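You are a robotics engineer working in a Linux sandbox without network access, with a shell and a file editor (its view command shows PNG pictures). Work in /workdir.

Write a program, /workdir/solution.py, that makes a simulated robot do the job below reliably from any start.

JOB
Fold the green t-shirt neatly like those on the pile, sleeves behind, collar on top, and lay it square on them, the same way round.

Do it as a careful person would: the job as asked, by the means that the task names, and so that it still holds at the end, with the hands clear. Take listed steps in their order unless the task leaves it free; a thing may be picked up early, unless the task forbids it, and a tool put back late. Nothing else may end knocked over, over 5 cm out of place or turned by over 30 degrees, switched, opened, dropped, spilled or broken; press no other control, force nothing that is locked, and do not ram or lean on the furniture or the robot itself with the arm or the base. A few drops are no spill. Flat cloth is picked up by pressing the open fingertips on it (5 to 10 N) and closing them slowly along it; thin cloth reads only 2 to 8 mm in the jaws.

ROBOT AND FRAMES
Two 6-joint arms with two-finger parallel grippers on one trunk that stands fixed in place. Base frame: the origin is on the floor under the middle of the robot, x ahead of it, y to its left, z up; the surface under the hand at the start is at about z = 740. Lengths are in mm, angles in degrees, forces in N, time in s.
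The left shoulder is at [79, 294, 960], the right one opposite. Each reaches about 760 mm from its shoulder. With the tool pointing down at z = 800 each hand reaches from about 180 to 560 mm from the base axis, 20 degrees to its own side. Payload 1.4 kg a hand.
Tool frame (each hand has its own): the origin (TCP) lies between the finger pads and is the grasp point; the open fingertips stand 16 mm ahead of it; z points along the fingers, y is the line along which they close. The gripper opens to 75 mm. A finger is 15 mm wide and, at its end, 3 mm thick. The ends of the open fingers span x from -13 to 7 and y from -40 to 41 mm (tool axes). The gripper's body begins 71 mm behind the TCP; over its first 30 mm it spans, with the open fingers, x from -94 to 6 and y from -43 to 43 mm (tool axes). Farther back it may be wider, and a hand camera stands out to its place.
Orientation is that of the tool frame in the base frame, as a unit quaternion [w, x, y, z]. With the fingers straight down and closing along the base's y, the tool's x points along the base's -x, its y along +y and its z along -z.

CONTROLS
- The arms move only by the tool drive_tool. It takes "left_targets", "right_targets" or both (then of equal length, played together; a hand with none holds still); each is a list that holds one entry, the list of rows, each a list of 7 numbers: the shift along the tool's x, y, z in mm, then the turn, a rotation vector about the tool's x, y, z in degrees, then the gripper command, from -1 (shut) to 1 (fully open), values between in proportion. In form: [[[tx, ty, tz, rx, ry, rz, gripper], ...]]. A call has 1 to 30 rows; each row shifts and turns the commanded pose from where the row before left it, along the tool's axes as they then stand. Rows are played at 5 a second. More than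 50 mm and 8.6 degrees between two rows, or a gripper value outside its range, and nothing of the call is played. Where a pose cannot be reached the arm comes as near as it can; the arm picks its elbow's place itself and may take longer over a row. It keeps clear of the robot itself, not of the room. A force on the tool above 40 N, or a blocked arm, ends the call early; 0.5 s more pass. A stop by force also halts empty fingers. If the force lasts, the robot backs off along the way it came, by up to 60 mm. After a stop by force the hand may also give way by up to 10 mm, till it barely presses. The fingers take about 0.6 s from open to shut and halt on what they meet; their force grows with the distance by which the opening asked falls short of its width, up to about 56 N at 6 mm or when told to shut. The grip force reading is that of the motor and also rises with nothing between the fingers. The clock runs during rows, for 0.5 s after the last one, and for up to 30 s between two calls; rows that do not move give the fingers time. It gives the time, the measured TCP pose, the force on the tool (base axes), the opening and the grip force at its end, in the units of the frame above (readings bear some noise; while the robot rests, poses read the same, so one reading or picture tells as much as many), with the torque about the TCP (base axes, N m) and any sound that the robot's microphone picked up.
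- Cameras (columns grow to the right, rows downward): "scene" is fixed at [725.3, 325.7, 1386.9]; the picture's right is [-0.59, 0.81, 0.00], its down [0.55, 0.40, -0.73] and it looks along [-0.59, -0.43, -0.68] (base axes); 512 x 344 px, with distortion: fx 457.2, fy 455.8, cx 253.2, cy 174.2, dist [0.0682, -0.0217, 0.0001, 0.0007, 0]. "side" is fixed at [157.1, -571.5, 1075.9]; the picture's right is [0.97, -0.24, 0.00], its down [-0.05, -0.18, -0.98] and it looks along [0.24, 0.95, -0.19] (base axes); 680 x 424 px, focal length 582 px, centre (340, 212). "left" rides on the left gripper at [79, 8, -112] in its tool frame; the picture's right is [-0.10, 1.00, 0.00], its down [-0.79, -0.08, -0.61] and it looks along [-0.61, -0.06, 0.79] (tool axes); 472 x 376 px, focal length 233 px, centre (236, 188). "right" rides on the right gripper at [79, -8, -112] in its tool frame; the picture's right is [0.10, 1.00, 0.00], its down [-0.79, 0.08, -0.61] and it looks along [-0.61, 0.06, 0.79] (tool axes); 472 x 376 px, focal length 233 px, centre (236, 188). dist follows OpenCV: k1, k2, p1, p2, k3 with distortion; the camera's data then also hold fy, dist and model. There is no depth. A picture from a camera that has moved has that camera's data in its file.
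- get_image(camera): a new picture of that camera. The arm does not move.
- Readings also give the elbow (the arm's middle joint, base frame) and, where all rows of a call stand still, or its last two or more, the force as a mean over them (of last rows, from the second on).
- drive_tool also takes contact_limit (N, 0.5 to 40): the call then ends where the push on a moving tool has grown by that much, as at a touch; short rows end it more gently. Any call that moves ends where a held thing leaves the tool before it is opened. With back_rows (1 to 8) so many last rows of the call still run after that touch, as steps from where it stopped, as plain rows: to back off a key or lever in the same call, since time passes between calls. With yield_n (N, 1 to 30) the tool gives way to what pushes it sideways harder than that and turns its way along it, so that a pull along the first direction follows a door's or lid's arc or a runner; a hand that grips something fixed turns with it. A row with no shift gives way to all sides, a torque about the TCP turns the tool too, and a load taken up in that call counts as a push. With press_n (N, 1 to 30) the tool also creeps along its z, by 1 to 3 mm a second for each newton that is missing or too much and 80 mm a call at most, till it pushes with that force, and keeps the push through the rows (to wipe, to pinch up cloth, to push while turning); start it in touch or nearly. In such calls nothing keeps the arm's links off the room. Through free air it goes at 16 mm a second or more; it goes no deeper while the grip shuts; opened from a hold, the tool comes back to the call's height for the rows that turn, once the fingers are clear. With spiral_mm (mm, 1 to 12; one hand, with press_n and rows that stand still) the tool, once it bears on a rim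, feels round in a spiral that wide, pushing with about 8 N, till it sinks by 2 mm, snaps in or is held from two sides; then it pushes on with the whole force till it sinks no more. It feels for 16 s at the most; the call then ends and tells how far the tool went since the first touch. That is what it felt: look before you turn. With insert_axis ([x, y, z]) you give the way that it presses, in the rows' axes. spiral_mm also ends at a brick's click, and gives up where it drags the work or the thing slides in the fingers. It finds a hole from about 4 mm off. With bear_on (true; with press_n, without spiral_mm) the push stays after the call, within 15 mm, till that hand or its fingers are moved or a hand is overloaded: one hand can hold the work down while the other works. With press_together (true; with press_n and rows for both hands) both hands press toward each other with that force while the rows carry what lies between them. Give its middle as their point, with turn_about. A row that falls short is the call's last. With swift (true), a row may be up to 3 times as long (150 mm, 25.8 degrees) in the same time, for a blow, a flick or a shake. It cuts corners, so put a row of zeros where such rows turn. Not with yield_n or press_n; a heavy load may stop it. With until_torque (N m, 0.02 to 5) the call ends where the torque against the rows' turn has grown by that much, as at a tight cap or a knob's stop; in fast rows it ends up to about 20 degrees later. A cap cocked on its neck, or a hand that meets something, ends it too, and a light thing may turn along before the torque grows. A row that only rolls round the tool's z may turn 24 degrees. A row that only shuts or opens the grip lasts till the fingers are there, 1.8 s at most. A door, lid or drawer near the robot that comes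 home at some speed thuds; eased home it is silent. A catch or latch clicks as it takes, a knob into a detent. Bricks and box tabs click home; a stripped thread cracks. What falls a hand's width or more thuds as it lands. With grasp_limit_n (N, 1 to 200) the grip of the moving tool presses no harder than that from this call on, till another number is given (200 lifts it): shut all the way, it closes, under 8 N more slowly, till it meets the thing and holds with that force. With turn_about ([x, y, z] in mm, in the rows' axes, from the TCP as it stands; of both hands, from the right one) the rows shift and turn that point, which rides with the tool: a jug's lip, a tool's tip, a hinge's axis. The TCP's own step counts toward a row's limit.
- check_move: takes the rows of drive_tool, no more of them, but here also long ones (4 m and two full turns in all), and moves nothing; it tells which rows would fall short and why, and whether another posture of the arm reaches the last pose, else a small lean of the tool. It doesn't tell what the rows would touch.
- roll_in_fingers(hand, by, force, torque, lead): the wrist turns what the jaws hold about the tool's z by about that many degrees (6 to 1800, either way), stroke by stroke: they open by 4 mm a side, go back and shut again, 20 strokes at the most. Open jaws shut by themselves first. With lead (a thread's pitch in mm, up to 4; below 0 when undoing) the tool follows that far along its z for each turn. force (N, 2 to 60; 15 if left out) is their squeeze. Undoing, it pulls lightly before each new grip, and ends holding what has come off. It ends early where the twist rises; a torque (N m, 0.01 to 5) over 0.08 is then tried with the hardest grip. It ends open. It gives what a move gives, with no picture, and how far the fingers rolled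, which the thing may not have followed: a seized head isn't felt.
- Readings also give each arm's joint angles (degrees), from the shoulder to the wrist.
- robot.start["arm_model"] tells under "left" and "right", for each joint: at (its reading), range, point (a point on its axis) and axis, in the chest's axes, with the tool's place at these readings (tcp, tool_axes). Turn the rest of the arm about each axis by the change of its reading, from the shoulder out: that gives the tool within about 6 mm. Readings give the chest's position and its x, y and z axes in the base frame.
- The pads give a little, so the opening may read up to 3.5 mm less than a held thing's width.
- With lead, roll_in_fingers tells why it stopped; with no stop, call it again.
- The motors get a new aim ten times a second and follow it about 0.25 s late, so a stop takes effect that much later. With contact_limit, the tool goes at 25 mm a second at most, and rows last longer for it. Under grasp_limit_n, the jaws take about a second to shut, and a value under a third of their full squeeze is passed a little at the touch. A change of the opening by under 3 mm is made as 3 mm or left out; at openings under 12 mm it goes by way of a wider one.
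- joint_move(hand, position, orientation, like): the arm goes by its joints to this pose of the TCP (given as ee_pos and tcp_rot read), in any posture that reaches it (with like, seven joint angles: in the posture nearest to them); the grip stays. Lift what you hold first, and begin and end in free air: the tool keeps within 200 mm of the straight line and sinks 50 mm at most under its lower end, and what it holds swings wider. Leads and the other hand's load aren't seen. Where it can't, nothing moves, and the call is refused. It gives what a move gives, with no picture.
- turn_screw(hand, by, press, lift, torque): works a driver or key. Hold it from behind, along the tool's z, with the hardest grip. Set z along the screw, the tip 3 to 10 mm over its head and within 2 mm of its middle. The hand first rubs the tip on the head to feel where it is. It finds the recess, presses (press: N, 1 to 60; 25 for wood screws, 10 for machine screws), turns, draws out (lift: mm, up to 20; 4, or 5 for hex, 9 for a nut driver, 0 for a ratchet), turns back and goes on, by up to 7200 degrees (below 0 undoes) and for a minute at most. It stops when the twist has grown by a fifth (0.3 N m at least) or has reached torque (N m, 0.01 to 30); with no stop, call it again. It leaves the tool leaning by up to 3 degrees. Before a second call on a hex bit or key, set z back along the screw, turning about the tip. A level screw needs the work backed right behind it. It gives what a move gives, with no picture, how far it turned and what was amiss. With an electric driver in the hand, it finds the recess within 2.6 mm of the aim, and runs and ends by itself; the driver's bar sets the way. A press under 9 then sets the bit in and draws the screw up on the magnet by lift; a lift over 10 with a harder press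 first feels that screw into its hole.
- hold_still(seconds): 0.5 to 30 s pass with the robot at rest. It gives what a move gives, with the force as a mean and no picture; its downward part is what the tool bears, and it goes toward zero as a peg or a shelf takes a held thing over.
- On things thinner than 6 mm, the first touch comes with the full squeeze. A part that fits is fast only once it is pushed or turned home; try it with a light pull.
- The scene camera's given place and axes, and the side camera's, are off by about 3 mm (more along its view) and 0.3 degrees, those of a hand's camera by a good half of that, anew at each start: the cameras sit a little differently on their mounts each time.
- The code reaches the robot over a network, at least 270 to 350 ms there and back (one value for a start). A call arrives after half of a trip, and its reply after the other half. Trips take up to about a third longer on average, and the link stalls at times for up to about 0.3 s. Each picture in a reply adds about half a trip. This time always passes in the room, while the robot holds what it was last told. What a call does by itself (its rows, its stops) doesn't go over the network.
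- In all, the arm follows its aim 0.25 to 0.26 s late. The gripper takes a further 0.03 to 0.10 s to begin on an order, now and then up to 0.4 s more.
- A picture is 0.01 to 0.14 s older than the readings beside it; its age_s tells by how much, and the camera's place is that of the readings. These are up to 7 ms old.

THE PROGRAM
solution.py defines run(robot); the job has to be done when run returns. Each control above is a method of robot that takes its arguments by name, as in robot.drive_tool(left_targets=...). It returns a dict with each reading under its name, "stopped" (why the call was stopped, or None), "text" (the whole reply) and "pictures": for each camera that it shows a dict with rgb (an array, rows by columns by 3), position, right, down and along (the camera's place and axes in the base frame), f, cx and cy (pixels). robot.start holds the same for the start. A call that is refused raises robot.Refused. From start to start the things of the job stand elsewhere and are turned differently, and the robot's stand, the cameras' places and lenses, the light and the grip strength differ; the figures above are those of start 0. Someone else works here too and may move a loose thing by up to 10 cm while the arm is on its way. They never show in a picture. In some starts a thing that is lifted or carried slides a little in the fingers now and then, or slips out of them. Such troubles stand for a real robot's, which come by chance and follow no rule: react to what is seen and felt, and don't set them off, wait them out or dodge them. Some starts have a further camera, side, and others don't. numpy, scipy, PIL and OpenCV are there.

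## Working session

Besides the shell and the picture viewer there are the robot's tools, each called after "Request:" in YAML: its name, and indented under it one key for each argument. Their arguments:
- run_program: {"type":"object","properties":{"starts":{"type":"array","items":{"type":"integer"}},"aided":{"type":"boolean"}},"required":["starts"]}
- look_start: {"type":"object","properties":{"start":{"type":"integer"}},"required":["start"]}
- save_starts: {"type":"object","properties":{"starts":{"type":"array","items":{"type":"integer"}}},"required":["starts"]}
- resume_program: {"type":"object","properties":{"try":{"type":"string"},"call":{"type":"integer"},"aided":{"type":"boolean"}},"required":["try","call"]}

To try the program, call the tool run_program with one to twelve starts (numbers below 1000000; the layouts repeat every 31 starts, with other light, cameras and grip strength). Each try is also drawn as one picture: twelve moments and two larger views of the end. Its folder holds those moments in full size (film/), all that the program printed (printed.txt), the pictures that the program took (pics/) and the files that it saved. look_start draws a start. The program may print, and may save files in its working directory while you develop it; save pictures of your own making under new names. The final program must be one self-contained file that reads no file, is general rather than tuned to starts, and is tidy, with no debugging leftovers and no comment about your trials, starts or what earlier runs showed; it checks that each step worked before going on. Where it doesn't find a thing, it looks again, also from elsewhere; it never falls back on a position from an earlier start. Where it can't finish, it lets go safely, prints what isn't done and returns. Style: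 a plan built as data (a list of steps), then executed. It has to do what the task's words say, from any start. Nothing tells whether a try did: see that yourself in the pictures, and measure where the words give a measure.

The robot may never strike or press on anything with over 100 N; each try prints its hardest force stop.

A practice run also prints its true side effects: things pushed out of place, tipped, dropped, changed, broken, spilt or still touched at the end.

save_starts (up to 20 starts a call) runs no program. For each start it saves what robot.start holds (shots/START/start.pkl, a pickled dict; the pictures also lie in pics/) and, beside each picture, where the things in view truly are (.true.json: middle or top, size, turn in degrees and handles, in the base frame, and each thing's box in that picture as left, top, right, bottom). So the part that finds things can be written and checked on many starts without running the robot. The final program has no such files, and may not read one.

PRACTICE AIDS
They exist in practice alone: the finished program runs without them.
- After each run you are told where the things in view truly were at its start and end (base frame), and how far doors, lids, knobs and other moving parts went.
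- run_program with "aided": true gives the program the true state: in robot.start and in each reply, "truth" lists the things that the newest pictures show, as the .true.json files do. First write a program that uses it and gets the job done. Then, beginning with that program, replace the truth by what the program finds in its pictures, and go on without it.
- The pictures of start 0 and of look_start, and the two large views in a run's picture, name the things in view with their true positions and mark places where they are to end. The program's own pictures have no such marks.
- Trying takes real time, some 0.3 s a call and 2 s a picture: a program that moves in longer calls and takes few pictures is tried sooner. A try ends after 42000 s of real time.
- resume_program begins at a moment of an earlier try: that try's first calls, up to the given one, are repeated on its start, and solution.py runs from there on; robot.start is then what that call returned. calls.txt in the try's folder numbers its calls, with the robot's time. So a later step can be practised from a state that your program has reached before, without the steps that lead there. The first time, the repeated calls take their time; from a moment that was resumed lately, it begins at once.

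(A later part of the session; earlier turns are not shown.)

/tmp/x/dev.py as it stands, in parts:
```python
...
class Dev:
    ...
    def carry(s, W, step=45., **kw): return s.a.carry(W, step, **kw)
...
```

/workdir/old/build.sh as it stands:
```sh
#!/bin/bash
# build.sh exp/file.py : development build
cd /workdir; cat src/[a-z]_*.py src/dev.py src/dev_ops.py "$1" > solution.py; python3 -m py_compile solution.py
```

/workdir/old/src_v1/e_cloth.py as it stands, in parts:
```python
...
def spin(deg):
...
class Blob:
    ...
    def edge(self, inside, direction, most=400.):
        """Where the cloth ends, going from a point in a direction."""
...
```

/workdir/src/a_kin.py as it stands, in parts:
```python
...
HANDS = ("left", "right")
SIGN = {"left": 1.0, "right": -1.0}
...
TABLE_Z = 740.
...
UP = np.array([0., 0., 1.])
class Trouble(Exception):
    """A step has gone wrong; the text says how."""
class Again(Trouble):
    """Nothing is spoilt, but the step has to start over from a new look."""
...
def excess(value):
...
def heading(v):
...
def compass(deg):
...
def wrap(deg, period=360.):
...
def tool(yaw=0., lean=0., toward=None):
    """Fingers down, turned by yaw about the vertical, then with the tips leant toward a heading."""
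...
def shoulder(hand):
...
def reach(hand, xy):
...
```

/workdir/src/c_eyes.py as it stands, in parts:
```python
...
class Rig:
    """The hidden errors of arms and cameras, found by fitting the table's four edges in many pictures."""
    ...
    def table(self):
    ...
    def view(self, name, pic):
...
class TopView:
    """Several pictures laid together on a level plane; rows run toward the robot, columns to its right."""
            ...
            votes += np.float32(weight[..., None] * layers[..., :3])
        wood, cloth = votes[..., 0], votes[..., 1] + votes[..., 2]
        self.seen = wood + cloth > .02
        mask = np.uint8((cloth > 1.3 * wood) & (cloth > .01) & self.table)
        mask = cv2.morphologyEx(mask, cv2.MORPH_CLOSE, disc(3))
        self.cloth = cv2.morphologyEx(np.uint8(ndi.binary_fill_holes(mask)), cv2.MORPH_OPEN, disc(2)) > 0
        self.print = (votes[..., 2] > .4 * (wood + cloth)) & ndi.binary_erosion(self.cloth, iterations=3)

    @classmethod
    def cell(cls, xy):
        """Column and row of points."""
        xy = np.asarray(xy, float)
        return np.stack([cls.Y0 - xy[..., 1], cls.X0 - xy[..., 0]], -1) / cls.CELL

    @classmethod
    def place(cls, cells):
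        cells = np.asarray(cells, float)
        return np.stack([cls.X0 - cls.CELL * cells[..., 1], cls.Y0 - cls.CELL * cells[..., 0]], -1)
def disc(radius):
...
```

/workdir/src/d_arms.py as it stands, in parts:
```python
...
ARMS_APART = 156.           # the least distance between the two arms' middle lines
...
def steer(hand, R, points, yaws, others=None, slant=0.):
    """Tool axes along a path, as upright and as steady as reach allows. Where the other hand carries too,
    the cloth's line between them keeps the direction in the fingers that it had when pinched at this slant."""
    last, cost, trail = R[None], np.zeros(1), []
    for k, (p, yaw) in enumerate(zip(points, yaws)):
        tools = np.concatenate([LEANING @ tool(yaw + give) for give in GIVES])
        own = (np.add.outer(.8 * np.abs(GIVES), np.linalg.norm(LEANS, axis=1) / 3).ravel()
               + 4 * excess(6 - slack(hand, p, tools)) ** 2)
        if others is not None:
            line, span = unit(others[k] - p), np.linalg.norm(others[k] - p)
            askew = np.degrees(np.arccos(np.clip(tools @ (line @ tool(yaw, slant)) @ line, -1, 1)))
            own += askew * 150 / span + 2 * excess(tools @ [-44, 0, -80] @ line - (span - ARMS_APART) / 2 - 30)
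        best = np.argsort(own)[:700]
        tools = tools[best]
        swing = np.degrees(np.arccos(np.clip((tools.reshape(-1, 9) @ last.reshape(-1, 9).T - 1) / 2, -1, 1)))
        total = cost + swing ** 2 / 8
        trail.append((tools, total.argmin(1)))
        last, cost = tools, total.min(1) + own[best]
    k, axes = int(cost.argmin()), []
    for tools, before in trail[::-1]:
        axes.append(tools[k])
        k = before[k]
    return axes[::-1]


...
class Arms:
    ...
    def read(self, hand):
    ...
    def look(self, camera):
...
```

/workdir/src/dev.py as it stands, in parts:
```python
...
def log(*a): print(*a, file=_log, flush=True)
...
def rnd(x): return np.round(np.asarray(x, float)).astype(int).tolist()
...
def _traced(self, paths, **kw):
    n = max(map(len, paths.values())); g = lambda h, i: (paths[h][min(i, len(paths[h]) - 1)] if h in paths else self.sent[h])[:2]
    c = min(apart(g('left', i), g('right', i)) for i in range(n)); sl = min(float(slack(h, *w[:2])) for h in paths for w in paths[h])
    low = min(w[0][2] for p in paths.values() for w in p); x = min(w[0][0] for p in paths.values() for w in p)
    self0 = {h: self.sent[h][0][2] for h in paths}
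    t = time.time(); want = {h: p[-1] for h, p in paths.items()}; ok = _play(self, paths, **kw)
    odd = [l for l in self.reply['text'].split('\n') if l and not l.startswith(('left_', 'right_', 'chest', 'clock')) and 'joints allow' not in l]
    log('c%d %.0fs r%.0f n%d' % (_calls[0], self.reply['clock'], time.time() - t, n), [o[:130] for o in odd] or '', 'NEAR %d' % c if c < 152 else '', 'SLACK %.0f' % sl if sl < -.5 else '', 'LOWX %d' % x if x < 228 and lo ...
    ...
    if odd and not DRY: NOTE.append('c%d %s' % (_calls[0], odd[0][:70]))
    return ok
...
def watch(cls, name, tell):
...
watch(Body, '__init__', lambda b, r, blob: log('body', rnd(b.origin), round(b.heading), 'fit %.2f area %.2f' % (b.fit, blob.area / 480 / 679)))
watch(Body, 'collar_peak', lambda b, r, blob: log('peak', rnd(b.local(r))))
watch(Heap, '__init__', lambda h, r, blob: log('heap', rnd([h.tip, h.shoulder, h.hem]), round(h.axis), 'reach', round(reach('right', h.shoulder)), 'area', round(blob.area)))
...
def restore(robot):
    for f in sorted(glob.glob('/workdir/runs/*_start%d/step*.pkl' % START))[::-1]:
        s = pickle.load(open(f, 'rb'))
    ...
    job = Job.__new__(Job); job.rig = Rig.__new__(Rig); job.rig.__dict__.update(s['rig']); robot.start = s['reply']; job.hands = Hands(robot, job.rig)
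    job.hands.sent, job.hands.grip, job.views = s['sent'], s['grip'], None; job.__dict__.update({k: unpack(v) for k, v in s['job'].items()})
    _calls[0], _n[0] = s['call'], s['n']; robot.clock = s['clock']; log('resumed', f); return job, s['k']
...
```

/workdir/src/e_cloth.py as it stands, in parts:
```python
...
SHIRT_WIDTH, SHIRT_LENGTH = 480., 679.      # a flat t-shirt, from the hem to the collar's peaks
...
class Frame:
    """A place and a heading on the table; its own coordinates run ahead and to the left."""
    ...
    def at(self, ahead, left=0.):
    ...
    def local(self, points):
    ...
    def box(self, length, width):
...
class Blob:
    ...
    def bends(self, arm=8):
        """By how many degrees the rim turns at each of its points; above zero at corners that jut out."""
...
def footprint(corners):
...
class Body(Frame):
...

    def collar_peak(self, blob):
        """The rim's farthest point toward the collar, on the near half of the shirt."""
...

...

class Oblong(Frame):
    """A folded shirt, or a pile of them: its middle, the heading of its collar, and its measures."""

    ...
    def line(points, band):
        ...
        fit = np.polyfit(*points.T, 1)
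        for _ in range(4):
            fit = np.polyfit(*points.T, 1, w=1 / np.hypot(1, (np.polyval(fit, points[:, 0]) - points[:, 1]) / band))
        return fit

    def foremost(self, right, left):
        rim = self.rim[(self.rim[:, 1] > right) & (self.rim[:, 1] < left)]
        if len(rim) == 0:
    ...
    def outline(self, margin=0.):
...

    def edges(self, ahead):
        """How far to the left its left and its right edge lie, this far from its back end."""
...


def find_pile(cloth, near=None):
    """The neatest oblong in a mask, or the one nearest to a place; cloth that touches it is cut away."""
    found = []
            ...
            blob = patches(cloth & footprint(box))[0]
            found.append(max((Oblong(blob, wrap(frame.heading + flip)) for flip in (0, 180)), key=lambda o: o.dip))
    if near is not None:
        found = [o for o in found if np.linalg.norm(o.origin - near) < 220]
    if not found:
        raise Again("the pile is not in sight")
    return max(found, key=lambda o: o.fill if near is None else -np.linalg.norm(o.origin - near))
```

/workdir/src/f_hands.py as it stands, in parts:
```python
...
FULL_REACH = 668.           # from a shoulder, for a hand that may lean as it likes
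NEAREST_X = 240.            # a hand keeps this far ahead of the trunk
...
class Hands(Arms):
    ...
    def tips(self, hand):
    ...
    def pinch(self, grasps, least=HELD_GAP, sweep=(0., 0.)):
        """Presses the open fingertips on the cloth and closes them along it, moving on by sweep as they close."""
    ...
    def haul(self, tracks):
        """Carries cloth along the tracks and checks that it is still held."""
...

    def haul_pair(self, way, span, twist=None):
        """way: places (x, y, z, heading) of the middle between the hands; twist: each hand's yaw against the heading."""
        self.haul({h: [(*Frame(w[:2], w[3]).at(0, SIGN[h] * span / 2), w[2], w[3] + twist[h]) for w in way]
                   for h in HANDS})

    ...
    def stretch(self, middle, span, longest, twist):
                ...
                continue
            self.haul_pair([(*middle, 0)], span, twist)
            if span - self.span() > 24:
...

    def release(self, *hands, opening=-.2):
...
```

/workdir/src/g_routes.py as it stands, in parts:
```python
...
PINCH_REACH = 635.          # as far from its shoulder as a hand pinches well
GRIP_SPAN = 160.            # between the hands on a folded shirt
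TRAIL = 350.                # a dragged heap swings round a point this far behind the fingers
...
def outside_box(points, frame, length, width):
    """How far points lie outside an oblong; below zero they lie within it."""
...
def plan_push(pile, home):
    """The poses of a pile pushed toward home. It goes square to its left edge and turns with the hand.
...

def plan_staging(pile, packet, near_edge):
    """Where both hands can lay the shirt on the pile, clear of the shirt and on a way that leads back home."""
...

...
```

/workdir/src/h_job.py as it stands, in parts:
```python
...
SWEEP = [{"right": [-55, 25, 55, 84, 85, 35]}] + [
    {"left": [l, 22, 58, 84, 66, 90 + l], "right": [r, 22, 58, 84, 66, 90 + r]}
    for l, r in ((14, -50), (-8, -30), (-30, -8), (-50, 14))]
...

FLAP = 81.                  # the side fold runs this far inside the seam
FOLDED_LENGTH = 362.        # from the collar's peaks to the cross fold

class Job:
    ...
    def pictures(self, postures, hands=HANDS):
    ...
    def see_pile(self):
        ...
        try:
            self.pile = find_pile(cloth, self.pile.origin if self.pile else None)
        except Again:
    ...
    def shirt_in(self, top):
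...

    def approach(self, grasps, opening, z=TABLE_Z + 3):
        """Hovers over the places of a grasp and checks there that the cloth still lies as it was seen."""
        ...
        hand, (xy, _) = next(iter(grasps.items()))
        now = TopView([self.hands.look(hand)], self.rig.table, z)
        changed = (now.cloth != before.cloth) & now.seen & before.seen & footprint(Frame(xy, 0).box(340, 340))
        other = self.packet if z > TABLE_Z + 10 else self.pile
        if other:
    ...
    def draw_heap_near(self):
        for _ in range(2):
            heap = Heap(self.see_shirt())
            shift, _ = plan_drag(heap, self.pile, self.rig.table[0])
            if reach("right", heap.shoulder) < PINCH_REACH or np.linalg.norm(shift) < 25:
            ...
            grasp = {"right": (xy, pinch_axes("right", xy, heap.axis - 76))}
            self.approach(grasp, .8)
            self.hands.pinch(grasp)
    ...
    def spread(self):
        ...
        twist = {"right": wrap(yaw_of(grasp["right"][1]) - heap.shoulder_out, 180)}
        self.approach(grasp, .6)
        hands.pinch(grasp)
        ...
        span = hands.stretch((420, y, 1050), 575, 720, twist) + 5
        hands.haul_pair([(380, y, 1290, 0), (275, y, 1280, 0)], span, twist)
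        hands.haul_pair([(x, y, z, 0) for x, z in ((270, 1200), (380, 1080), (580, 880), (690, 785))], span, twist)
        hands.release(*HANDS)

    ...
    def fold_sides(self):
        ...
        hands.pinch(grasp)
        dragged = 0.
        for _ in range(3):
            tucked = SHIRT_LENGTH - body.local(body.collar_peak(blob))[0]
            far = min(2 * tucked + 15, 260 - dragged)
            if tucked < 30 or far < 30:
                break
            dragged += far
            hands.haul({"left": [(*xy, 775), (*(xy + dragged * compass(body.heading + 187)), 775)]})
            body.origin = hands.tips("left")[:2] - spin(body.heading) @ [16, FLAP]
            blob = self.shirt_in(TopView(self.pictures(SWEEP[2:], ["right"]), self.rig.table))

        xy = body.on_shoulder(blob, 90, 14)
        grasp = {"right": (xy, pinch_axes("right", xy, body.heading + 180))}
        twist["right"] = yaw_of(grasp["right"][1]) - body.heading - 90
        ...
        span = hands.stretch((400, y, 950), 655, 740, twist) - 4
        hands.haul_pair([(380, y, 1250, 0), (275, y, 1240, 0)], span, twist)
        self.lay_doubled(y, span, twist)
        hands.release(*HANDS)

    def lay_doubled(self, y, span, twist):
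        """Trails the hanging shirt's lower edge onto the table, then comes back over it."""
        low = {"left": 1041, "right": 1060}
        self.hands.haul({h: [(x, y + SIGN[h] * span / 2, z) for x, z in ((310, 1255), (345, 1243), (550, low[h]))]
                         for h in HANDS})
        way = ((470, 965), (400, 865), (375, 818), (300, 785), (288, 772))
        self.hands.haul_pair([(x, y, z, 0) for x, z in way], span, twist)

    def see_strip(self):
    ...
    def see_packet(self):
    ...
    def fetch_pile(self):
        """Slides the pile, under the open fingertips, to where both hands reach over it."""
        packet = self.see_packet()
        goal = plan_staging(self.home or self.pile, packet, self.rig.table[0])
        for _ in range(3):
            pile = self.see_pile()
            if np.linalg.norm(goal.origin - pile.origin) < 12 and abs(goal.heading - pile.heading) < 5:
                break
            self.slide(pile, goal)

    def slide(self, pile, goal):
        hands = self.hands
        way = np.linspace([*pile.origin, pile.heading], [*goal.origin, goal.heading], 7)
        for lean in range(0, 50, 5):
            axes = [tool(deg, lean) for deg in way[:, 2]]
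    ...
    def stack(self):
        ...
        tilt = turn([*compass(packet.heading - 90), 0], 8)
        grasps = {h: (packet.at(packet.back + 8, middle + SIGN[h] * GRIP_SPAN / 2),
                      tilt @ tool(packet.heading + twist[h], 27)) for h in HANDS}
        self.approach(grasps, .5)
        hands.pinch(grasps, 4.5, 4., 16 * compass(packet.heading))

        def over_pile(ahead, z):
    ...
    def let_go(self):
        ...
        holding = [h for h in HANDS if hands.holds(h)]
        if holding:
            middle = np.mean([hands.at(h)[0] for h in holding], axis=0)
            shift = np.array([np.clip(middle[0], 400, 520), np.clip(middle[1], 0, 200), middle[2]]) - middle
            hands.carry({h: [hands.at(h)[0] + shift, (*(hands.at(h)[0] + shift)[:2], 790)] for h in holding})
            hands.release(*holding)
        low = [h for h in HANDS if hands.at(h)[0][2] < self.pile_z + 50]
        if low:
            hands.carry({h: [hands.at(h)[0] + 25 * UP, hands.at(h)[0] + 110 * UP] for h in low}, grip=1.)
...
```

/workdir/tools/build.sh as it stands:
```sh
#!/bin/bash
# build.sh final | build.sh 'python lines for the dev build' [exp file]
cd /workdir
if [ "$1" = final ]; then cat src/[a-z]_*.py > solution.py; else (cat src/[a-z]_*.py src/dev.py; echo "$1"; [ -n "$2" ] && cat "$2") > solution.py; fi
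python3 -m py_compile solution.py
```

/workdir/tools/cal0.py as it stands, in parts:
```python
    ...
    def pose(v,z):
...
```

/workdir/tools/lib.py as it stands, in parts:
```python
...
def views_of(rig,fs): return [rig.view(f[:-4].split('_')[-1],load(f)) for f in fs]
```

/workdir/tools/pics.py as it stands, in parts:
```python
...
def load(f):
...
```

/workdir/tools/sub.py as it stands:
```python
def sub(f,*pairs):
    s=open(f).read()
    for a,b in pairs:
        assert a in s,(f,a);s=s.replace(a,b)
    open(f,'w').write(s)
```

```bash
cd /workdir && python3 - <<'E'
import sys,re; sys.path.insert(0,'tools')
from sub import sub
s=open('src/e_cloth.py').read()
a=s.index('    def collar_peak(self, blob):'); b=s.index('class Oblong')
s=s[:a]+'''    def shown_length(self, blob):
        """How far the near half of the shirt extends from the hem."""
        rim = self.local(blob.rim)
        return float(rim[(rim[:, 1] > 100) & (rim[:, 1] < SHIRT_WIDTH / 2), 0].max(initial=0))

    def on_shoulder(self, blob, distance, inset):
        """The point this far down the near shoulder from the collar's peak, a little inside its edge.
        None while the peak, a sharp corner of the outline, is tucked under."""
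        ahead, left = self.local(blob.rim).T
        sharpness = blob.bends() * ((ahead > SHIRT_LENGTH - 75) & (left > 115) & (left < SHIRT_WIDTH / 2))
        peak = sharpness.argmax()
        below = (np.abs(np.linalg.norm(blob.rim - blob.rim[peak], axis=1) - distance) < 4) & (left < left[peak] - distance / 2)
        if sharpness[peak] < 55 or not below.any():
            return None
        return blob.rim[below].mean(0) - inset * compass(self.heading)


'''+s[b:]
open('src/e_cloth.py','w').write(s)
sub('src/e_cloth.py',
('''def find_pile(cloth, near=None):
    """The neatest oblong in a mask, or the one nearest to a place; cloth that touches it is cut away."""''','''def find_pile(cloth, last=None):
    """The neatest oblong in a mask, or the one nearest to where it last was; cloth that touches it is cut away."""'''),
('''            found.append(max((Oblong(blob, wrap(frame.heading + flip)) for flip in (0, 180)), key=lambda o: o.dip))
    if near is not None:
        found = [o for o in found if np.linalg.norm(o.origin - near) < 220]
    if not found:
        raise Again("the pile is not in sight")
    return max(found, key=lambda o: o.fill if near is None else -np.linalg.norm(o.origin - near))''',
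'''            found.append(max((Oblong(blob, wrap(frame.heading + flip)) for flip in (0, 180)),
                             key=lambda o: -abs(wrap(o.heading - last.heading)) if last else o.dip))
    found = [o for o in found if not last or np.linalg.norm(o.origin - last.origin) < 220]
    if not found:
        raise Again("the pile is not in sight")
    return max(found, key=lambda o: -np.linalg.norm(o.origin - last.origin) if last else o.fill)'''),
('''    def edges(self, ahead):''','''    def rear(self, left):
        """The point of its back edge that lies this far to the left."""
        behind = self.rim[(np.abs(self.rim[:, 1] - left) < 10) & (self.rim[:, 0] < 0), 0]
        return self.at(np.median(behind) if len(behind) else self.back, left)

    def edges(self, ahead):'''))
s=open('src/g_routes.py').read()
a=s.index('def plan_staging')
s=s[:a]+'''def awkwardness(spot, pile, packet, near_edge):
    """How badly a spot suits the pile: both hands have to reach over it, and it has to keep off the folded shirt."""
    corners = packet.outline()
    rim = np.linspace(corners, np.roll(corners, 1, 0), 12).reshape(-1, 2)
    return (3 * excess(reach("left", spot.at(175, GRIP_SPAN / 2)) - FULL_REACH - 4)
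            + 3 * excess(NEAREST_X - spot.at(-160, GRIP_SPAN / 2)[0])
            + excess(near_edge - 10 - spot.box(pile.length, pile.width)[:, 0].min())
            + np.interp(outside_box(rim, spot, pile.length, pile.width).min(), [-50, 15, 25, 45], [400, 30, 6, 0]))


def plan_staging(home, packet, near_edge):
    """A spot that suits the pile, from which it can be pushed back home."""
    spots = [Frame((x, y), deg) for x in range(380, 541, 10) for y in range(-300, -119, 10) for deg in range(-10, 31, 5)]
    costs = np.array([awkwardness(spot, home, packet, near_edge) for spot in spots])
    best = min(np.argsort(costs)[:300],
               key=lambda k: costs[k] + plan_push(spots[k], home)[1] + .1 * abs(spots[k].heading - home.heading))
    return spots[best]
'''
open('src/g_routes.py','w').write(s.replace('GRIP_SPAN = 160. ','GRIP_SPAN = 174. '))
sub('src/f_hands.py',
('''    def haul_pair(self, way, span, twist=None):
        """way: places (x, y, z, heading) of the middle between the hands; twist: each hand's yaw against the heading."""
        self.haul({h: [(*Frame(w[:2], w[3]).at(0, SIGN[h] * span / 2), w[2], w[3] + twist[h]) for w in way]
                   for h in HANDS})''','''    def haul_pair(self, way, span, twist):
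        """way: for the middle between the hands x, y, z and, unless zero, the heading and the left hand's extra
        height; twist: each hand's yaw against the heading."""
        way = [(*w, 0, 0)[:5] for w in way]
        self.haul({h: [(*Frame((x, y), deg).at(0, SIGN[h] * np.sqrt(span ** 2 - rise ** 2) / 2),
                        z + SIGN[h] * rise / 2, deg + twist[h]) for x, y, z, deg, rise in way] for h in HANDS})'''),
("self.haul_pair([(*middle, 0)], span, twist)","self.haul_pair([middle], span, twist)"))
sub('src/h_job.py',
("FLAP = 81.                  # the side fold runs this far inside the seam\n","FLAP = 92.                  # at the hem, the side fold runs this far inside the seam\nSHOULDER = 56.              # and it meets the shoulder this far from the collar's peak\nRISE = 45.\nTRAIL_Z = (1042, 4)\n"),
("self.pile.origin if self.pile else None)","self.pile)"),
('''        now = TopView([self.hands.look(hand)], self.rig.table, z)
        changed = (now.cloth != before.cloth) & now.seen & before.seen & footprint(Frame(xy, 0).box(340, 340))
''','''        view = self.hands.look(hand)
        now = TopView([view], self.rig.table, z)
        changed = before.cloth & ~now.cloth | now.cloth & ~before.covers(view.pose[0] - z * UP, height)
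        changed &= now.seen & before.seen & footprint(Frame(xy, 0).box(340, 340))
'''),
("def approach(self, grasps, opening, z=TABLE_Z + 3):","def approach(self, grasps, opening, z=TABLE_Z + 3, height=20.):"),
("self.approach(grasp, .8)","self.approach(grasp, .8, height=60.)"),
("self.approach(grasp, .6)","self.approach(grasp, .6, height=60.)"),
('''        hands.haul_pair([(380, y, 1290, 0), (275, y, 1280, 0)], span, twist)
        hands.haul_pair([(x, y, z, 0) for x, z in ((270, 1200), (380, 1080), (580, 880), (690, 785))], span, twist)
''','''        hands.haul_pair([(380, y, 1290, 0, RISE), (275, y, 1280, 0, RISE)], span, twist)
        hands.haul_pair([(270, y, 1200, 0, RISE), (380, y, 1080, 0, RISE), (580, y, 880, 0, RISE), (690, y, 785)],
                        span, twist)
'''),
('''        dragged = 0.
        for _ in range(3):
            tucked = SHIRT_LENGTH - body.local(body.collar_peak(blob))[0]
            far = min(2 * tucked + 15, 260 - dragged)
            if tucked < 30 or far < 30:
                break
            dragged += far
            hands.haul({"left": [(*xy, 775), (*(xy + dragged * compass(body.heading + 187)), 775)]})
            body.origin = hands.tips("left")[:2] - spin(body.heading) @ [16, FLAP]
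            blob = self.shirt_in(TopView(self.pictures(SWEEP[2:], ["right"]), self.rig.table))

        xy = body.on_shoulder(blob, 90, 14)
''','''        xy = self.free_shoulder(blob, body)
'''),
('''    def lay_doubled(self, y, span, twist):
        """Trails the hanging shirt's lower edge onto the table, then comes back over it."""
        low = {"left": 1041, "right": 1060}
        self.hands.haul({h: [(x, y + SIGN[h] * span / 2, z) for x, z in ((310, 1255), (345, 1243), (550, low[h]))]
                         for h in HANDS})
        way = ((470, 965), (400, 865), (375, 818), (300, 785), (288, 772))
        self.hands.haul_pair([(x, y, z, 0) for x, z in way], span, twist)
''','''    def free_shoulder(self, blob, body):
        """Draws the shirt along by its hem until the near shoulder has rolled out; returns where to pinch it."""
        start, dragged = self.hands.tips("left")[:2], 0.
        for _ in range(4):
            xy = body.on_shoulder(blob, SHOULDER, 14)
            if xy is not None:
                return xy
            if dragged >= 300:
                break
            dragged = min(dragged + np.clip(2 * (SHIRT_LENGTH - body.shown_length(blob)) - 40, 50, 220), 300)
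            self.hands.haul({"left": [(*self.hands.tips("left")[:2], 775),
                                      (*(start + dragged * compass(body.heading + 187)), 775)]})
            body.origin = self.hands.tips("left")[:2] - spin(body.heading) @ [16, FLAP]
            blob = self.shirt_in(TopView(self.pictures(SWEEP[2:], ["right"]), self.rig.table))
        raise Trouble("the collar stays tucked under")
'''),
('''        hands.haul_pair([(380, y, 1250, 0), (275, y, 1240, 0)], span, twist)
        self.lay_doubled(y, span, twist)
''','''        hands.haul_pair([(380, y, 1250), (275, y, 1240)], span, twist)
        hands.haul_pair([(310, y, 1255), (345, y, 1243), (550, y, TRAIL_Z[0], 0, TRAIL_Z[1])], span, twist)
        hands.haul_pair([(470, y, 965), (400, y, 865), (375, y, 818), (300, y, 785), (288, y, 772)], span, twist)
'''),
('''        packet = self.see_packet()
        goal = plan_staging(self.home or self.pile, packet, self.rig.table[0])
        for _ in range(3):
            pile = self.see_pile()
            if np.linalg.norm(goal.origin - pile.origin) < 12 and abs(goal.heading - pile.heading) < 5:
                break
            self.slide(pile, goal)
''','''        packet = self.see_packet()
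        home = self.home or self.pile
        goal = plan_staging(home, packet, self.rig.table[0])

        def cost(spot):
            return awkwardness(spot, home, packet, self.rig.table[0]) + plan_push(spot, home)[1]

        for _ in range(3):
            if cost(self.see_pile()) < cost(goal) + 15:
                break
            self.slide(self.pile, goal)
'''),
('''        for _ in range(2):
            aim = aim + np.clip(goal.origin + hold - hands.tips("right")[:2], -35, 35)
''','''        for _ in range(4):
            lag = goal.origin + hold - hands.tips("right")[:2]
            if np.linalg.norm(lag) < 6:
                break
            aim = goal.origin + np.clip(aim - goal.origin + 1.2 * lag, -70, 70)
'''),
('''        grasps = {h: (packet.at(packet.back + 8, middle + SIGN[h] * GRIP_SPAN / 2),
                      tilt @ tool(packet.heading + twist[h], 27)) for h in HANDS}
        self.approach(grasps, .5)
        hands.pinch(grasps, 4.5, 4., 16 * compass(packet.heading))
''','''        grasps = {h: (packet.rear(middle + SIGN[h] * GRIP_SPAN / 2) + 10 * compass(packet.heading),
                      tilt @ tool(packet.heading + twist[h], 22)) for h in HANDS}
        self.approach(grasps, .5)
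        hands.pinch(grasps, 4.5, 16 * compass(packet.heading))
'''),
('''        if holding:
            middle = np.mean([hands.at(h)[0] for h in holding], axis=0)
            shift = np.array([np.clip(middle[0], 400, 520), np.clip(middle[1], 0, 200), middle[2]]) - middle
            hands.carry({h: [hands.at(h)[0] + shift, (*(hands.at(h)[0] + shift)[:2], 790)] for h in holding})
            hands.release(*holding)
''','''        if holding:
            middle = np.mean([hands.at(h)[0] for h in holding], axis=0)
            shift = np.array([np.clip(middle[0], 400, 520), np.clip(middle[1], 0, 200), middle[2]]) - middle
            if middle[2] > self.pile_z + 50:
                hands.carry({h: [hands.at(h)[0] + shift, (*(hands.at(h)[0] + shift)[:2], 790)] for h in holding})
            hands.release(*holding)
'''))
sub('src/c_eyes.py',
('''    @classmethod
    def cell(cls, xy):''','''    def covers(self, eye, height):
        """What the cloth may hide if it stands this high, seen by an eye at a place and a height over the plane."""
        maps = [cv2.getRotationMatrix2D(tuple(self.cell(eye[:2])), 0, eye[2] / max(eye[2] - dz, 30))
                for dz in np.linspace(0, height, 5)]
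        return np.any([cv2.warpAffine(np.uint8(self.cloth), M, self.SHAPE[::-1]) for M in maps], axis=0)

    @classmethod
    def cell(cls, xy):'''))
sub('src/dev.py',
("and 'joints allow' not in l]","and 'joints allow' not in l and not l.startswith('stops so far')]"),
("watch(Body, 'collar_peak', lambda b, r, blob: log('peak', rnd(b.local(r))))","watch(Body, 'on_shoulder', lambda b, r, blob, *a: log('shoulder', None if r is None else rnd(b.local(r)), 'shown', round(b.shown_length(blob))))"),
("job.hands.sent, job.hands.grip, job.views","job.hands.sent, job.hands.grip, job.views"))
E
python3 - <<'E'
import sys; sys.path.insert(0,'/workdir/tools')
from lib import *
for s,h in ((349,'055'),(322,'056')):
    d=f'/workdir/runs/029_start{s}'
    rig=Rig.__new__(Rig); rig.__dict__.update(pickle.load(open(d+'/rig.pkl','rb')))
    z=np.load(d+'/top00_calibrate.npz'); b=TopView.__new__(TopView); b.cloth=z['cloth']; b.seen=z['seen']
    v=views_of(rig,[d+f'/pics/{h}_right.png'])[0]; now=TopView([v],rig.table); xy={349:(373,175),322:(440,190)}[s]
    for sh in [(0,0),(15,0),(-15,0),(0,15),(0,-15),(30,0),(-30,0),(0,30),(0,-30)]:
        b.cloth=np.roll(z['cloth'],sh,(0,1)); out=[]
        for H in (30,40,50,60):
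            ch=b.cloth&~now.cloth|now.cloth&~b.covers(v.pose[0]-743*UP,H); ch&=now.seen&b.seen&footprint(Frame(xy,0).box(340,340))
            out.append(int(cv2.erode(np.uint8(ch),disc(6)).sum()))
        print(s,sh,out)
E
```

```text
349 (0, 0) [118, 47, 4, 0]
349 (15, 0) [652, 442, 240, 108]
349 (-15, 0) [0, 0, 0, 0]
349 (0, 15) [625, 372, 152, 9]
349 (0, -15) [96, 96, 96, 96]
349 (30, 0) [1451, 1240, 964, 669]
349 (-30, 0) [0, 0, 0, 0]
349 (0, 30) [1551, 1308, 956, 524]
349 (0, -30) [1053, 1053, 1053, 1053]
322 (0, 0) [278, 82, 0, 0]
322 (15, 0) [1120, 781, 466, 240]
322 (-15, 0) [0, 0, 0, 0]
322 (0, 15) [816, 488, 122, 0]
322 (0, -15) [64, 3, 0, 0]
322 (30, 0) [1716, 1592, 1434, 1086]
322 (-30, 0) [0, 0, 0, 0]
322 (0, 30) [1756, 1424, 1002, 364]
322 (0, -30) [419, 419, 419, 419]
```

```bash
cd /workdir && python3 tools/layouts.py 2>&1 | tail -3; tools/build.sh '' && (timeout 500 python3 tools/dry.py 0 1 2 3 4 5 6 > /tmp/d1.txt 2>&1 & timeout 500 python3 tools/dry.py 7 8 9 10 11 12 13 > /tmp/d2.txt 2>&1; wait); cat /tmp/d1.txt /tmp/d2.txt | cut -c1-420
```

```text
[0, 1, 2, 3, 4, 5, 6, 7, 8, 9, 10, 11, 12, 13]
0 sim 257 awake 118 cpu 9 ['stack:c188 NEAR 151', 'stack:c189 NEAR 151'] home [0, -1] -1
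1 sim 257 awake 118 cpu 9 [] home [3, -1] 0
2 sim 259 awake 118 cpu 10 ['stack:c211 NEAR 148', 'stack:c212 NEAR 148'] home [0, 0] 1
3 sim 258 awake 117 cpu 10 ['stack:c187 NEAR 142', 'stack:c188 NEAR 144', 'stack:c189 NEAR 149'] home [1, 0] 0
4 sim 256 awake 117 cpu 10 ['stack:c188 NEAR 148', 'stack:c189 NEAR 148'] home [2, 0] 1
5 sim 257 awake 118 cpu 9 ['stack:c187 NEAR 142', 'stack:c188 NEAR 143', 'stack:c189 NEAR 151'] home [1, -1] 0
6 sim 258 awake 117 cpu 8 ['stack:c188 NEAR 148', 'stack:c189 NEAR 150'] home [1, -1] 0
7 sim 237 awake 108 cpu 9 ['stack:c167 NEAR 148', 'stack:c168 NEAR 148'] home [2, 0] -1
8 sim 238 awake 108 cpu 8 ['stack:c167 NEAR 148', 'stack:c168 NEAR 148'] home [2, 0] 1
9 sim 218 awake 108 cpu 9 ['stack:c167 NEAR 119', 'stack:c168 NEAR 119', 'return_pile:c169 NEAR 144'] home [0, -1] -1
10 sim 256 awake 117 cpu 9 ['stack:c187 NEAR 142', 'stack:c188 NEAR 143', 'stack:c189 NEAR 151'] home [2, -1] 0
11 sim 262 awake 118 cpu 9 ['stack:c188 NEAR 148', 'stack:c189 NEAR 148'] home [1, -1] 1
12 sim 236 awake 108 cpu 9 ['stack:c167 NEAR 149', 'stack:c168 NEAR 151'] home [0, 0] 9
13 sim 258 awake 118 cpu 10 ['stack:c188 NEAR 146', 'stack:c189 NEAR 146'] home [1, 0] 1
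```

```bash
cd /workdir && for n in 9 3 0; do grep -A14 "== fold_across" /tmp/dry/x_start$n/log.txt | cut -c1-170 | tail -6; grep -A14 "== stack" /tmp/dry/x_start$n/log.txt | cut -c1-170; done
```

```text
c118 121s r0 n6      | l [507, 145, 861] l7 e[0, 0, 0] F[-1, 1, 0] g75.0
c119 122s r0 n3      | l [507, 145, 768] l0 e[0, 0, 0] F[-1, 1, 0] g75.0
c120 125s r0 n11      | l [507, 145, 744] l0 e[0, 0, 0] F[-1, 1, 0] g6.0
pinched [('left', [507, 145], 0, [0, 0], 6.0)]
c121 127s r0 n4      | l [511, 110, 880] l24 e[0, 0, 0] F[-1, 1, 0] g6.0 | r [329, 96, 880] l40 e[0, 0, 0] F[0, -1, 1] g6.0
c122 132s r0 n21      | l [612, 258, 1135] l48 e[0, 0, 0] F[-1, 1, 0] g6.0 | r [612, 76, 1135] l81 e[0, 0, 0] F[0, -1, 1] g6.0
== stack
pile [420, -250] 15 L346 W276 neck5 fill0.97
c162 170s r0 n11      | l [272, 266, 860] l23 e[0, 0, 0] F[-1, 1, 0] g56.2 | r [274, 80, 860] l23 e[0, 0, 0] F[0, -1, 1] g56.2
c164 172s r0 n3      | l [272, 266, 773] l23 e[0, 0, 0] F[-1, 1, 0] g56.2 | r [274, 80, 773] l23 e[0, 0, 0] F[0, -1, 1] g56.2
c165 175s r0 n11      | l [288, 267, 759] l23 e[0, 0, 0] F[-1, 1, 0] g6.0 | r [290, 81, 749] l23 e[0, 0, 0] F[0, -1, 1] g6.0
pinched [('left', [274, 260], -89, [16, 1], 6.0), ('right', [276, 86], 94, [16, 1], 6.0)]
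c166 180s r0 n20      | l [566, -118, 1180] l80 e[0, 0, 0] F[-1, 1, 0] g6.0 | r [612, -290, 1180] l53 e[0, 0, 0] F[0, -1, 1] g6.0
c167 183s r0 n14  NEAR 119    | l [239, -206, 817] l17 e[0, 0, 0] F[-1, 1, 0] g6.0 | r [285, -378, 817] l7 e[0, 0, 0] F[0, -1, 1] g6.0
c168 185s r0 n5  NEAR 119    | l [239, -206, 887] l17 e[0, 0, 0] F[-1, 1, 0] g37.5 | r [285, -378, 887] l7 e[0, 0, 0] F[0, -1, 1] g37.5
CHECKPOINT 8 call 168 wall 7
== return_pile
c169 188s r0 n12  NEAR 144    | r [317, -599, 1061] l16 e[0, 0, 0] F[0, -1, 1] g75.0
c171 191s r0 n10      | l [439, 96, 1107] l28 e[0, 0, 0] F[-1, 1, 0] g75.0 | r [373, -529, 1089] l28 e[0, 0, 0] F[0, -1, 1] g75.0
c174 192s r0 n3     
c177 194s r0 n3     
c139 140s r0 n6      | l [507, 145, 861] l7 e[0, 0, 0] F[0, 0, 0] g75.0
c140 142s r0 n3      | l [507, 145, 768] l0 e[0, 0, 0] F[0, 0, 0] g75.0
c141 145s r0 n11      | l [507, 145, 744] l0 e[0, 0, 0] F[0, 0, 0] g6.0
pinched [('left', [507, 145], 0, [0, 0], 6.0)]
c142 146s r0 n4      | l [511, 110, 880] l24 e[0, 0, 0] F[0, 0, 0] g6.0 | r [329, 96, 880] l40 e[0, 0, 0] F[0, 0, -1] g6.0
c143 151s r0 n21      | l [612, 258, 1135] l48 e[0, 0, 0] F[0, 0, 0] g6.0 | r [612, 76, 1135] l81 e[0, 0, 0] F[0, 0, -1] g6.0
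== stack
pile [400, -169] -5 L348 W276 neck5 fill0.97
c183 191s r0 n11      | l [272, 266, 860] l23 e[0, 0, 0] F[0, 0, 0] g56.2 | r [274, 80, 860] l23 e[0, 0, 0] F[0, 0, -1] g56.2
c185 192s r0 n3      | l [272, 266, 773] l23 e[0, 0, 0] F[0, 0, 0] g56.2 | r [274, 80, 773] l23 e[0, 0, 0] F[0, 0, -1] g56.2
c186 195s r0 n11      | l [288, 267, 759] l23 e[0, 0, 0] F[0, 0, 0] g6.0 | r [290, 81, 749] l23 e[0, 0, 0] F[0, 0, -1] g6.0
pinched [('left', [274, 260], -89, [16, 1], 6.0), ('right', [276, 86], 94, [16, 1], 6.0)]
c187 200s r0 n20  NEAR 142    | l [582, -96, 1180] l78 e[0, 0, 0] F[0, 0, 0] g6.0 | r [567, -273, 1180] l50 e[0, 0, 0] F[0, 0, -1] g6.0
c188 204s r0 n14  NEAR 144    | l [245, -67, 817] l23 e[0, 0, 0] F[0, 0, 0] g6.0 | r [229, -244, 817] l17 e[0, 0, 0] F[0, 0, -1] g6.0
c189 206s r0 n5  NEAR 149    | l [245, -67, 887] l23 e[0, 0, 0] F[0, 0, 0] g37.5 | r [229, -244, 887] l17 e[0, 0, 0] F[0, 0, -1] g37.5
CHECKPOINT 8 call 189 wall 9
== return_pile
c190 208s r0 n10      | r [317, -599, 1061] l16 e[0, 0, 0] F[0, 0, -1] g75.0
c192 211s r0 n11      | l [439, 96, 1107] l28 e[0, 0, 0] F[0, 0, 0] g75.0 | r [373, -529, 1089] l28 e[0, 0, 0] F[0, 0, -1] g75.0
c195 213s r0 n3     
c198 214s r0 n3     
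c139 140s r0 n6      | l [507, 145, 861] l7 e[0, 0, 0] F[0, 0, -2] g75.0
c140 142s r0 n3      | l [507, 145, 768] l0 e[0, 0, 0] F[0, 0, -2] g75.0
c141 145s r0 n11      | l [507, 145, 744] l0 e[0, 0, 0] F[0, 0, -2] g6.0
pinched [('left', [507, 145], 0, [0, 0], 6.0)]
c142 146s r0 n4      | l [511, 110, 880] l24 e[0, 0, 0] F[0, 0, -2] g6.0 | r [329, 96, 880] l40 e[0, 0, 0] F[1, 0, 0] g6.0
c143 151s r0 n21      | l [612, 258, 1135] l48 e[0, 0, 0] F[0, 0, -2] g6.0 | r [612, 76, 1135] l81 e[0, 0, 0] F[1, 0, 0] g6.0
== stack
pile [450, -179] 10 L347 W276 neck5 fill0.97
c183 191s r0 n11      | l [272, 266, 860] l23 e[0, 0, 0] F[0, 0, -2] g56.2 | r [274, 80, 860] l23 e[0, 0, 0] F[1, 0, 0] g56.2
c185 192s r0 n3      | l [272, 266, 773] l23 e[0, 0, 0] F[0, 0, -2] g56.2 | r [274, 80, 773] l23 e[0, 0, 0] F[1, 0, 0] g56.2
c186 195s r0 n11      | l [288, 267, 759] l23 e[0, 0, 0] F[0, 0, -2] g6.0 | r [290, 81, 749] l23 e[0, 0, 0] F[1, 0, 0] g6.0
pinched [('left', [274, 260], -89, [16, 1], 6.0), ('right', [276, 86], 94, [16, 1], 6.0)]
c187 200s r0 n20      | l [607, -61, 1180] l78 e[0, 0, 0] F[0, 0, -2] g6.0 | r [637, -237, 1180] l60 e[0, 0, 0] F[1, 0, 0] g6.0
c188 204s r0 n14  NEAR 151    | l [273, -120, 817] l35 e[0, 0, 0] F[0, 0, -2] g6.0 | r [304, -295, 817] l28 e[0, 0, 0] F[1, 0, 0] g6.0
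c189 206s r0 n5  NEAR 151    | l [273, -120, 887] l35 e[0, 0, 0] F[0, 0, -2] g37.5 | r [304, -295, 887] l28 e[0, 0, 0] F[1, 0, 0] g37.5
CHECKPOINT 8 call 189 wall 8
== return_pile
c190 209s r0 n11      | r [317, -599, 1061] l16 e[0, 0, 0] F[1, 0, 0] g75.0
c192 211s r0 n10      | l [439, 96, 1107] l28 e[0, 0, 0] F[0, 0, -2] g75.0 | r [373, -529, 1089] l28 e[0, 0, 0] F[1, 0, 0] g75.0
c195 213s r0 n3     
c198 214s r0 n3     
```

```bash
cd /workdir && python3 - <<'E'
import sys; sys.path.insert(0,'tools')
from sub import sub
sub('src/d_arms.py',("2 * excess(tools @ [-44, 0, -80] @ line - (span - ARMS_APART) / 2 - 30)","3 * excess(tools @ [-44, 0, -80] @ line - (span - ARMS_APART) / 2)"))
sub('src/g_routes.py',('''            + 3 * excess(NEAREST_X - spot.at(-160, GRIP_SPAN / 2)[0])
''','''            + 3 * excess(NEAREST_X - min(spot.at(-160, side)[0] for side in (-GRIP_SPAN / 2, GRIP_SPAN / 2)))
            + 3 * excess(spot.heading - heading(spot.at(-160, -GRIP_SPAN / 2) - shoulder("right")[:2]) - 16)
'''))
E
tools/build.sh '' && (timeout 500 python3 tools/dry.py 0 1 2 3 4 5 6 > /tmp/d1.txt 2>&1 & timeout 500 python3 tools/dry.py 7 8 9 10 11 12 13 > /tmp/d2.txt 2>&1; wait); cat /tmp/d1.txt /tmp/d2.txt | cut -c1-420; for n in 0 1 2 3 4 5 6 7 8 9 10 11 12 13; do grep -A1 "== stack" /tmp/dry/x_start$n/log.txt | tail -1; done; grep -A22 "== spread" /tmp/dry/x_start0/log.txt | cut -c1-170;  grep -A22 "== fold_sides" /tmp/dry/x_start0/log.txt | cut -c1-170
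```

```text
0 sim 257 awake 118 cpu 9 [] home [0, -1] -1
1 sim 257 awake 118 cpu 10 [] home [3, -1] 0
2 sim 259 awake 118 cpu 9 [] home [0, 0] 1
3 sim 255 awake 118 cpu 9 [] home [3, 0] -1
4 sim 256 awake 117 cpu 9 [] home [2, 0] 1
5 sim 257 awake 118 cpu 9 [] home [1, -1] 0
6 sim 258 awake 117 cpu 9 [] home [1, -1] 0
7 sim 237 awake 108 cpu 9 [] home [2, 0] -1
8 sim 238 awake 108 cpu 9 [] home [2, 0] 1
9 sim 236 awake 108 cpu 9 [] home [1, 0] -1
10 sim 255 awake 117 cpu 9 [] home [2, -1] 0
11 sim 262 awake 117 cpu 9 [] home [1, -1] 1
12 sim 236 awake 108 cpu 9 [] home [-7, 1] 6
13 sim 258 awake 118 cpu 9 [] home [1, 0] 1
pile [450, -179] 10 L347 W276 neck5 fill0.97
pile [421, -159] -0 L347 W276 neck3 fill0.97
pile [439, -169] 5 L348 W276 neck4 fill0.97
pile [400, -199] 0 L347 W276 neck4 fill0.97
pile [409, -179] 5 L348 W276 neck4 fill0.97
pile [470, -169] 10 L347 W276 neck5 fill0.97
pile [450, -169] 5 L347 W276 neck4 fill0.97
pile [439, -189] 5 L348 W276 neck4 fill0.97
pile [409, -199] 5 L348 W276 neck4 fill0.97
pile [420, -189] 10 L347 W276 neck5 fill0.97
pile [470, -169] 10 L347 W276 neck6 fill0.97
pile [429, -199] 5 L347 W276 neck4 fill0.97
pile [480, -159] 10 L347 W276 neck5 fill0.97
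pile [430, -199] 10 L347 W276 neck5 fill0.97
== spread
pile [493, -439] 6 L347 W276 neck4 fill0.97
heap [[264, -269], [512, 77], [290, 99]] 65 reach 588 area 81412
c67 43s r0 n2     
c68 46s r0 n7      | r [492, 60, 860] l24 e[0, 0, 0] F[1, 0, 0] g60.0
c70 47s r0 n3      | r [492, 60, 769] l24 e[0, 0, 0] F[1, 0, 0] g60.0
c71 50s r0 n11      | r [492, 60, 745] l24 e[0, 0, 0] F[1, 0, 0] g6.0
pinched [('right', [499, 62], 13, [0, 0], 6.0)]
c72 52s r0 n8      | r [479, -84, 950] l25 e[0, 0, 0] F[1, 0, 0] g6.0
c73 55s r0 n8      | l [305, 83, 861] l0 e[0, 0, 0] F[0, 0, -2] g48.8
c75 56s r0 n3      | l [305, 83, 768] l0 e[0, 0, 0] F[0, 0, -2] g48.8
c76 59s r0 n11      | l [305, 83, 748] l0 e[0, 0, 0] F[0, 0, -2] g6.0
pinched [('left', [305, 83], -45, [0, 0], 6.0)]
c77 63s r0 n14      | r [420, -154, 1050] l15 e[0, 0, 0] F[1, 0, 0] g6.0 | l [420, 336, 1050] l15 e[0, 0, 0] F[0, 0, -2] g6.0
c78 64s r0 n1      | l [420, 378, 1050] l15 e[0, 0, 0] F[0, 0, -2] g6.0 | r [420, -197, 1050] l15 e[0, 0, 0] F[1, 0, 0] g6.0
c79 65s r0 n1      | l [420, 389, 1050] l15 e[0, 0, 0] F[0, 0, -2] g6.0 | r [420, -208, 1050] l15 e[0, 0, 0] F[1, 0, 0] g6.0
# span 556
c80 68s r0 n11      | l [275, 371, 1302] l64 e[0, 0, 0] F[0, 0, -2] g6.0 | r [275, -189, 1258] l58 e[0, 0, 0] F[1, 0, 0] g6.0
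c81 72s r0 n18      | l [690, 371, 785] l40 e[0, 0, 0] F[0, 0, -2] g6.0 | r [690, -190, 785] l40 e[0, 0, 0] F[1, 0, 0] g6.0
c82 74s r0 n5      | l [690, 371, 855] l40 e[0, 0, 0] F[0, 0, -2] g30.0 | r [690, -190, 855] l40 e[0, 0, 0] F[1, 0, 0] g30.0
c83 77s r0 n9      | r [317, -599, 1061] l16 e[0, 0, 0] F[1, 0, 0] g75.0
c85 79s r0 n7      | l [439, 96, 1107] l28 e[0, 0, 0] F[0, 0, -2] g75.0 | r [373, -529, 1089] l28 e[0, 0, 0] F[1, 0, 0] g75.0
c88 80s r0 n3     
== fold_sides
pile [493, -439] 6 L347 W276 neck4 fill0.97
body [297, 369] -89 fit 1.00 area 0.79
c97 85s r0 n5     
c98 86s r0 n4      | l [389, 355, 861] l0 e[0, 0, 0] F[0, 0, -2] g45.0
c100 88s r0 n3      | l [389, 355, 768] l0 e[0, 0, 0] F[0, 0, -2] g45.0
c101 91s r0 n11      | l [389, 355, 748] l0 e[0, 0, 0] F[0, 0, -2] g6.0
pinched [('left', [389, 355], 91, [0, 0], 6.0)]
shoulder None shown 587
c102 93s r0 n5      | l [369, 497, 775] l0 e[0, 0, 0] F[0, 0, -2] g6.0
c103 94s r0 n2     
c105 95s r0 n3     
c107 97s r0 n3     
shoulder [630, 143] shown 655
c109 100s r0 n11      | r [433, -116, 861] l0 e[0, 0, 0] F[1, 0, 0] g45.0
c110 101s r0 n3      | r [433, -116, 768] l0 e[0, 0, 0] F[1, 0, 0] g45.0
c111 104s r0 n11      | r [433, -116, 744] l0 e[0, 0, 0] F[1, 0, 0] g6.0
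pinched [('right', [433, -116], 91, [0, 0], 6.0)]
c112 106s r0 n6      | l [400, 435, 950] l0 e[0, 0, 0] F[0, 0, -2] g6.0 | r [400, -175, 950] l0 e[0, 0, 0] F[1, 0, 0] g6.0
c113 107s r0 n1      | l [400, 457, 950] l0 e[0, 0, 0] F[0, 0, -2] g6.0 | r [400, -198, 950] l0 e[0, 0, 0] F[1, 0, 0] g6.0
c114 108s r0 n1      | l [400, 468, 950] l0 e[0, 0, 0] F[0, 0, -2] g6.0 | r [400, -209, 950] l0 e[0, 0, 0] F[1, 0, 0] g6.0
# span 640
c115 111s r0 n13      | l [275, 448, 1240] l56 e[0, 0, 0] F[0, 0, -2] g6.0 | r [275, -188, 1240] l56 e[0, 0, 0] F[1, 0, 0] g6.0
```

```bash
cd /workdir && tools/build.sh 'LAST=6; RISE=45.*(START%2==0); GRIP_SPAN=(174.,186.)[START//2%2]' && timeout 100 python3 tools/dry.py 0 3
```

```text
0 sim 166 awake 101 cpu 5 [] packet [446, 177] 2 L367 W285 neck18 fill0.96
3 sim 165 awake 100 cpu 5 [] packet [446, 183] 2 L367 W285 neck18 fill0.96
```

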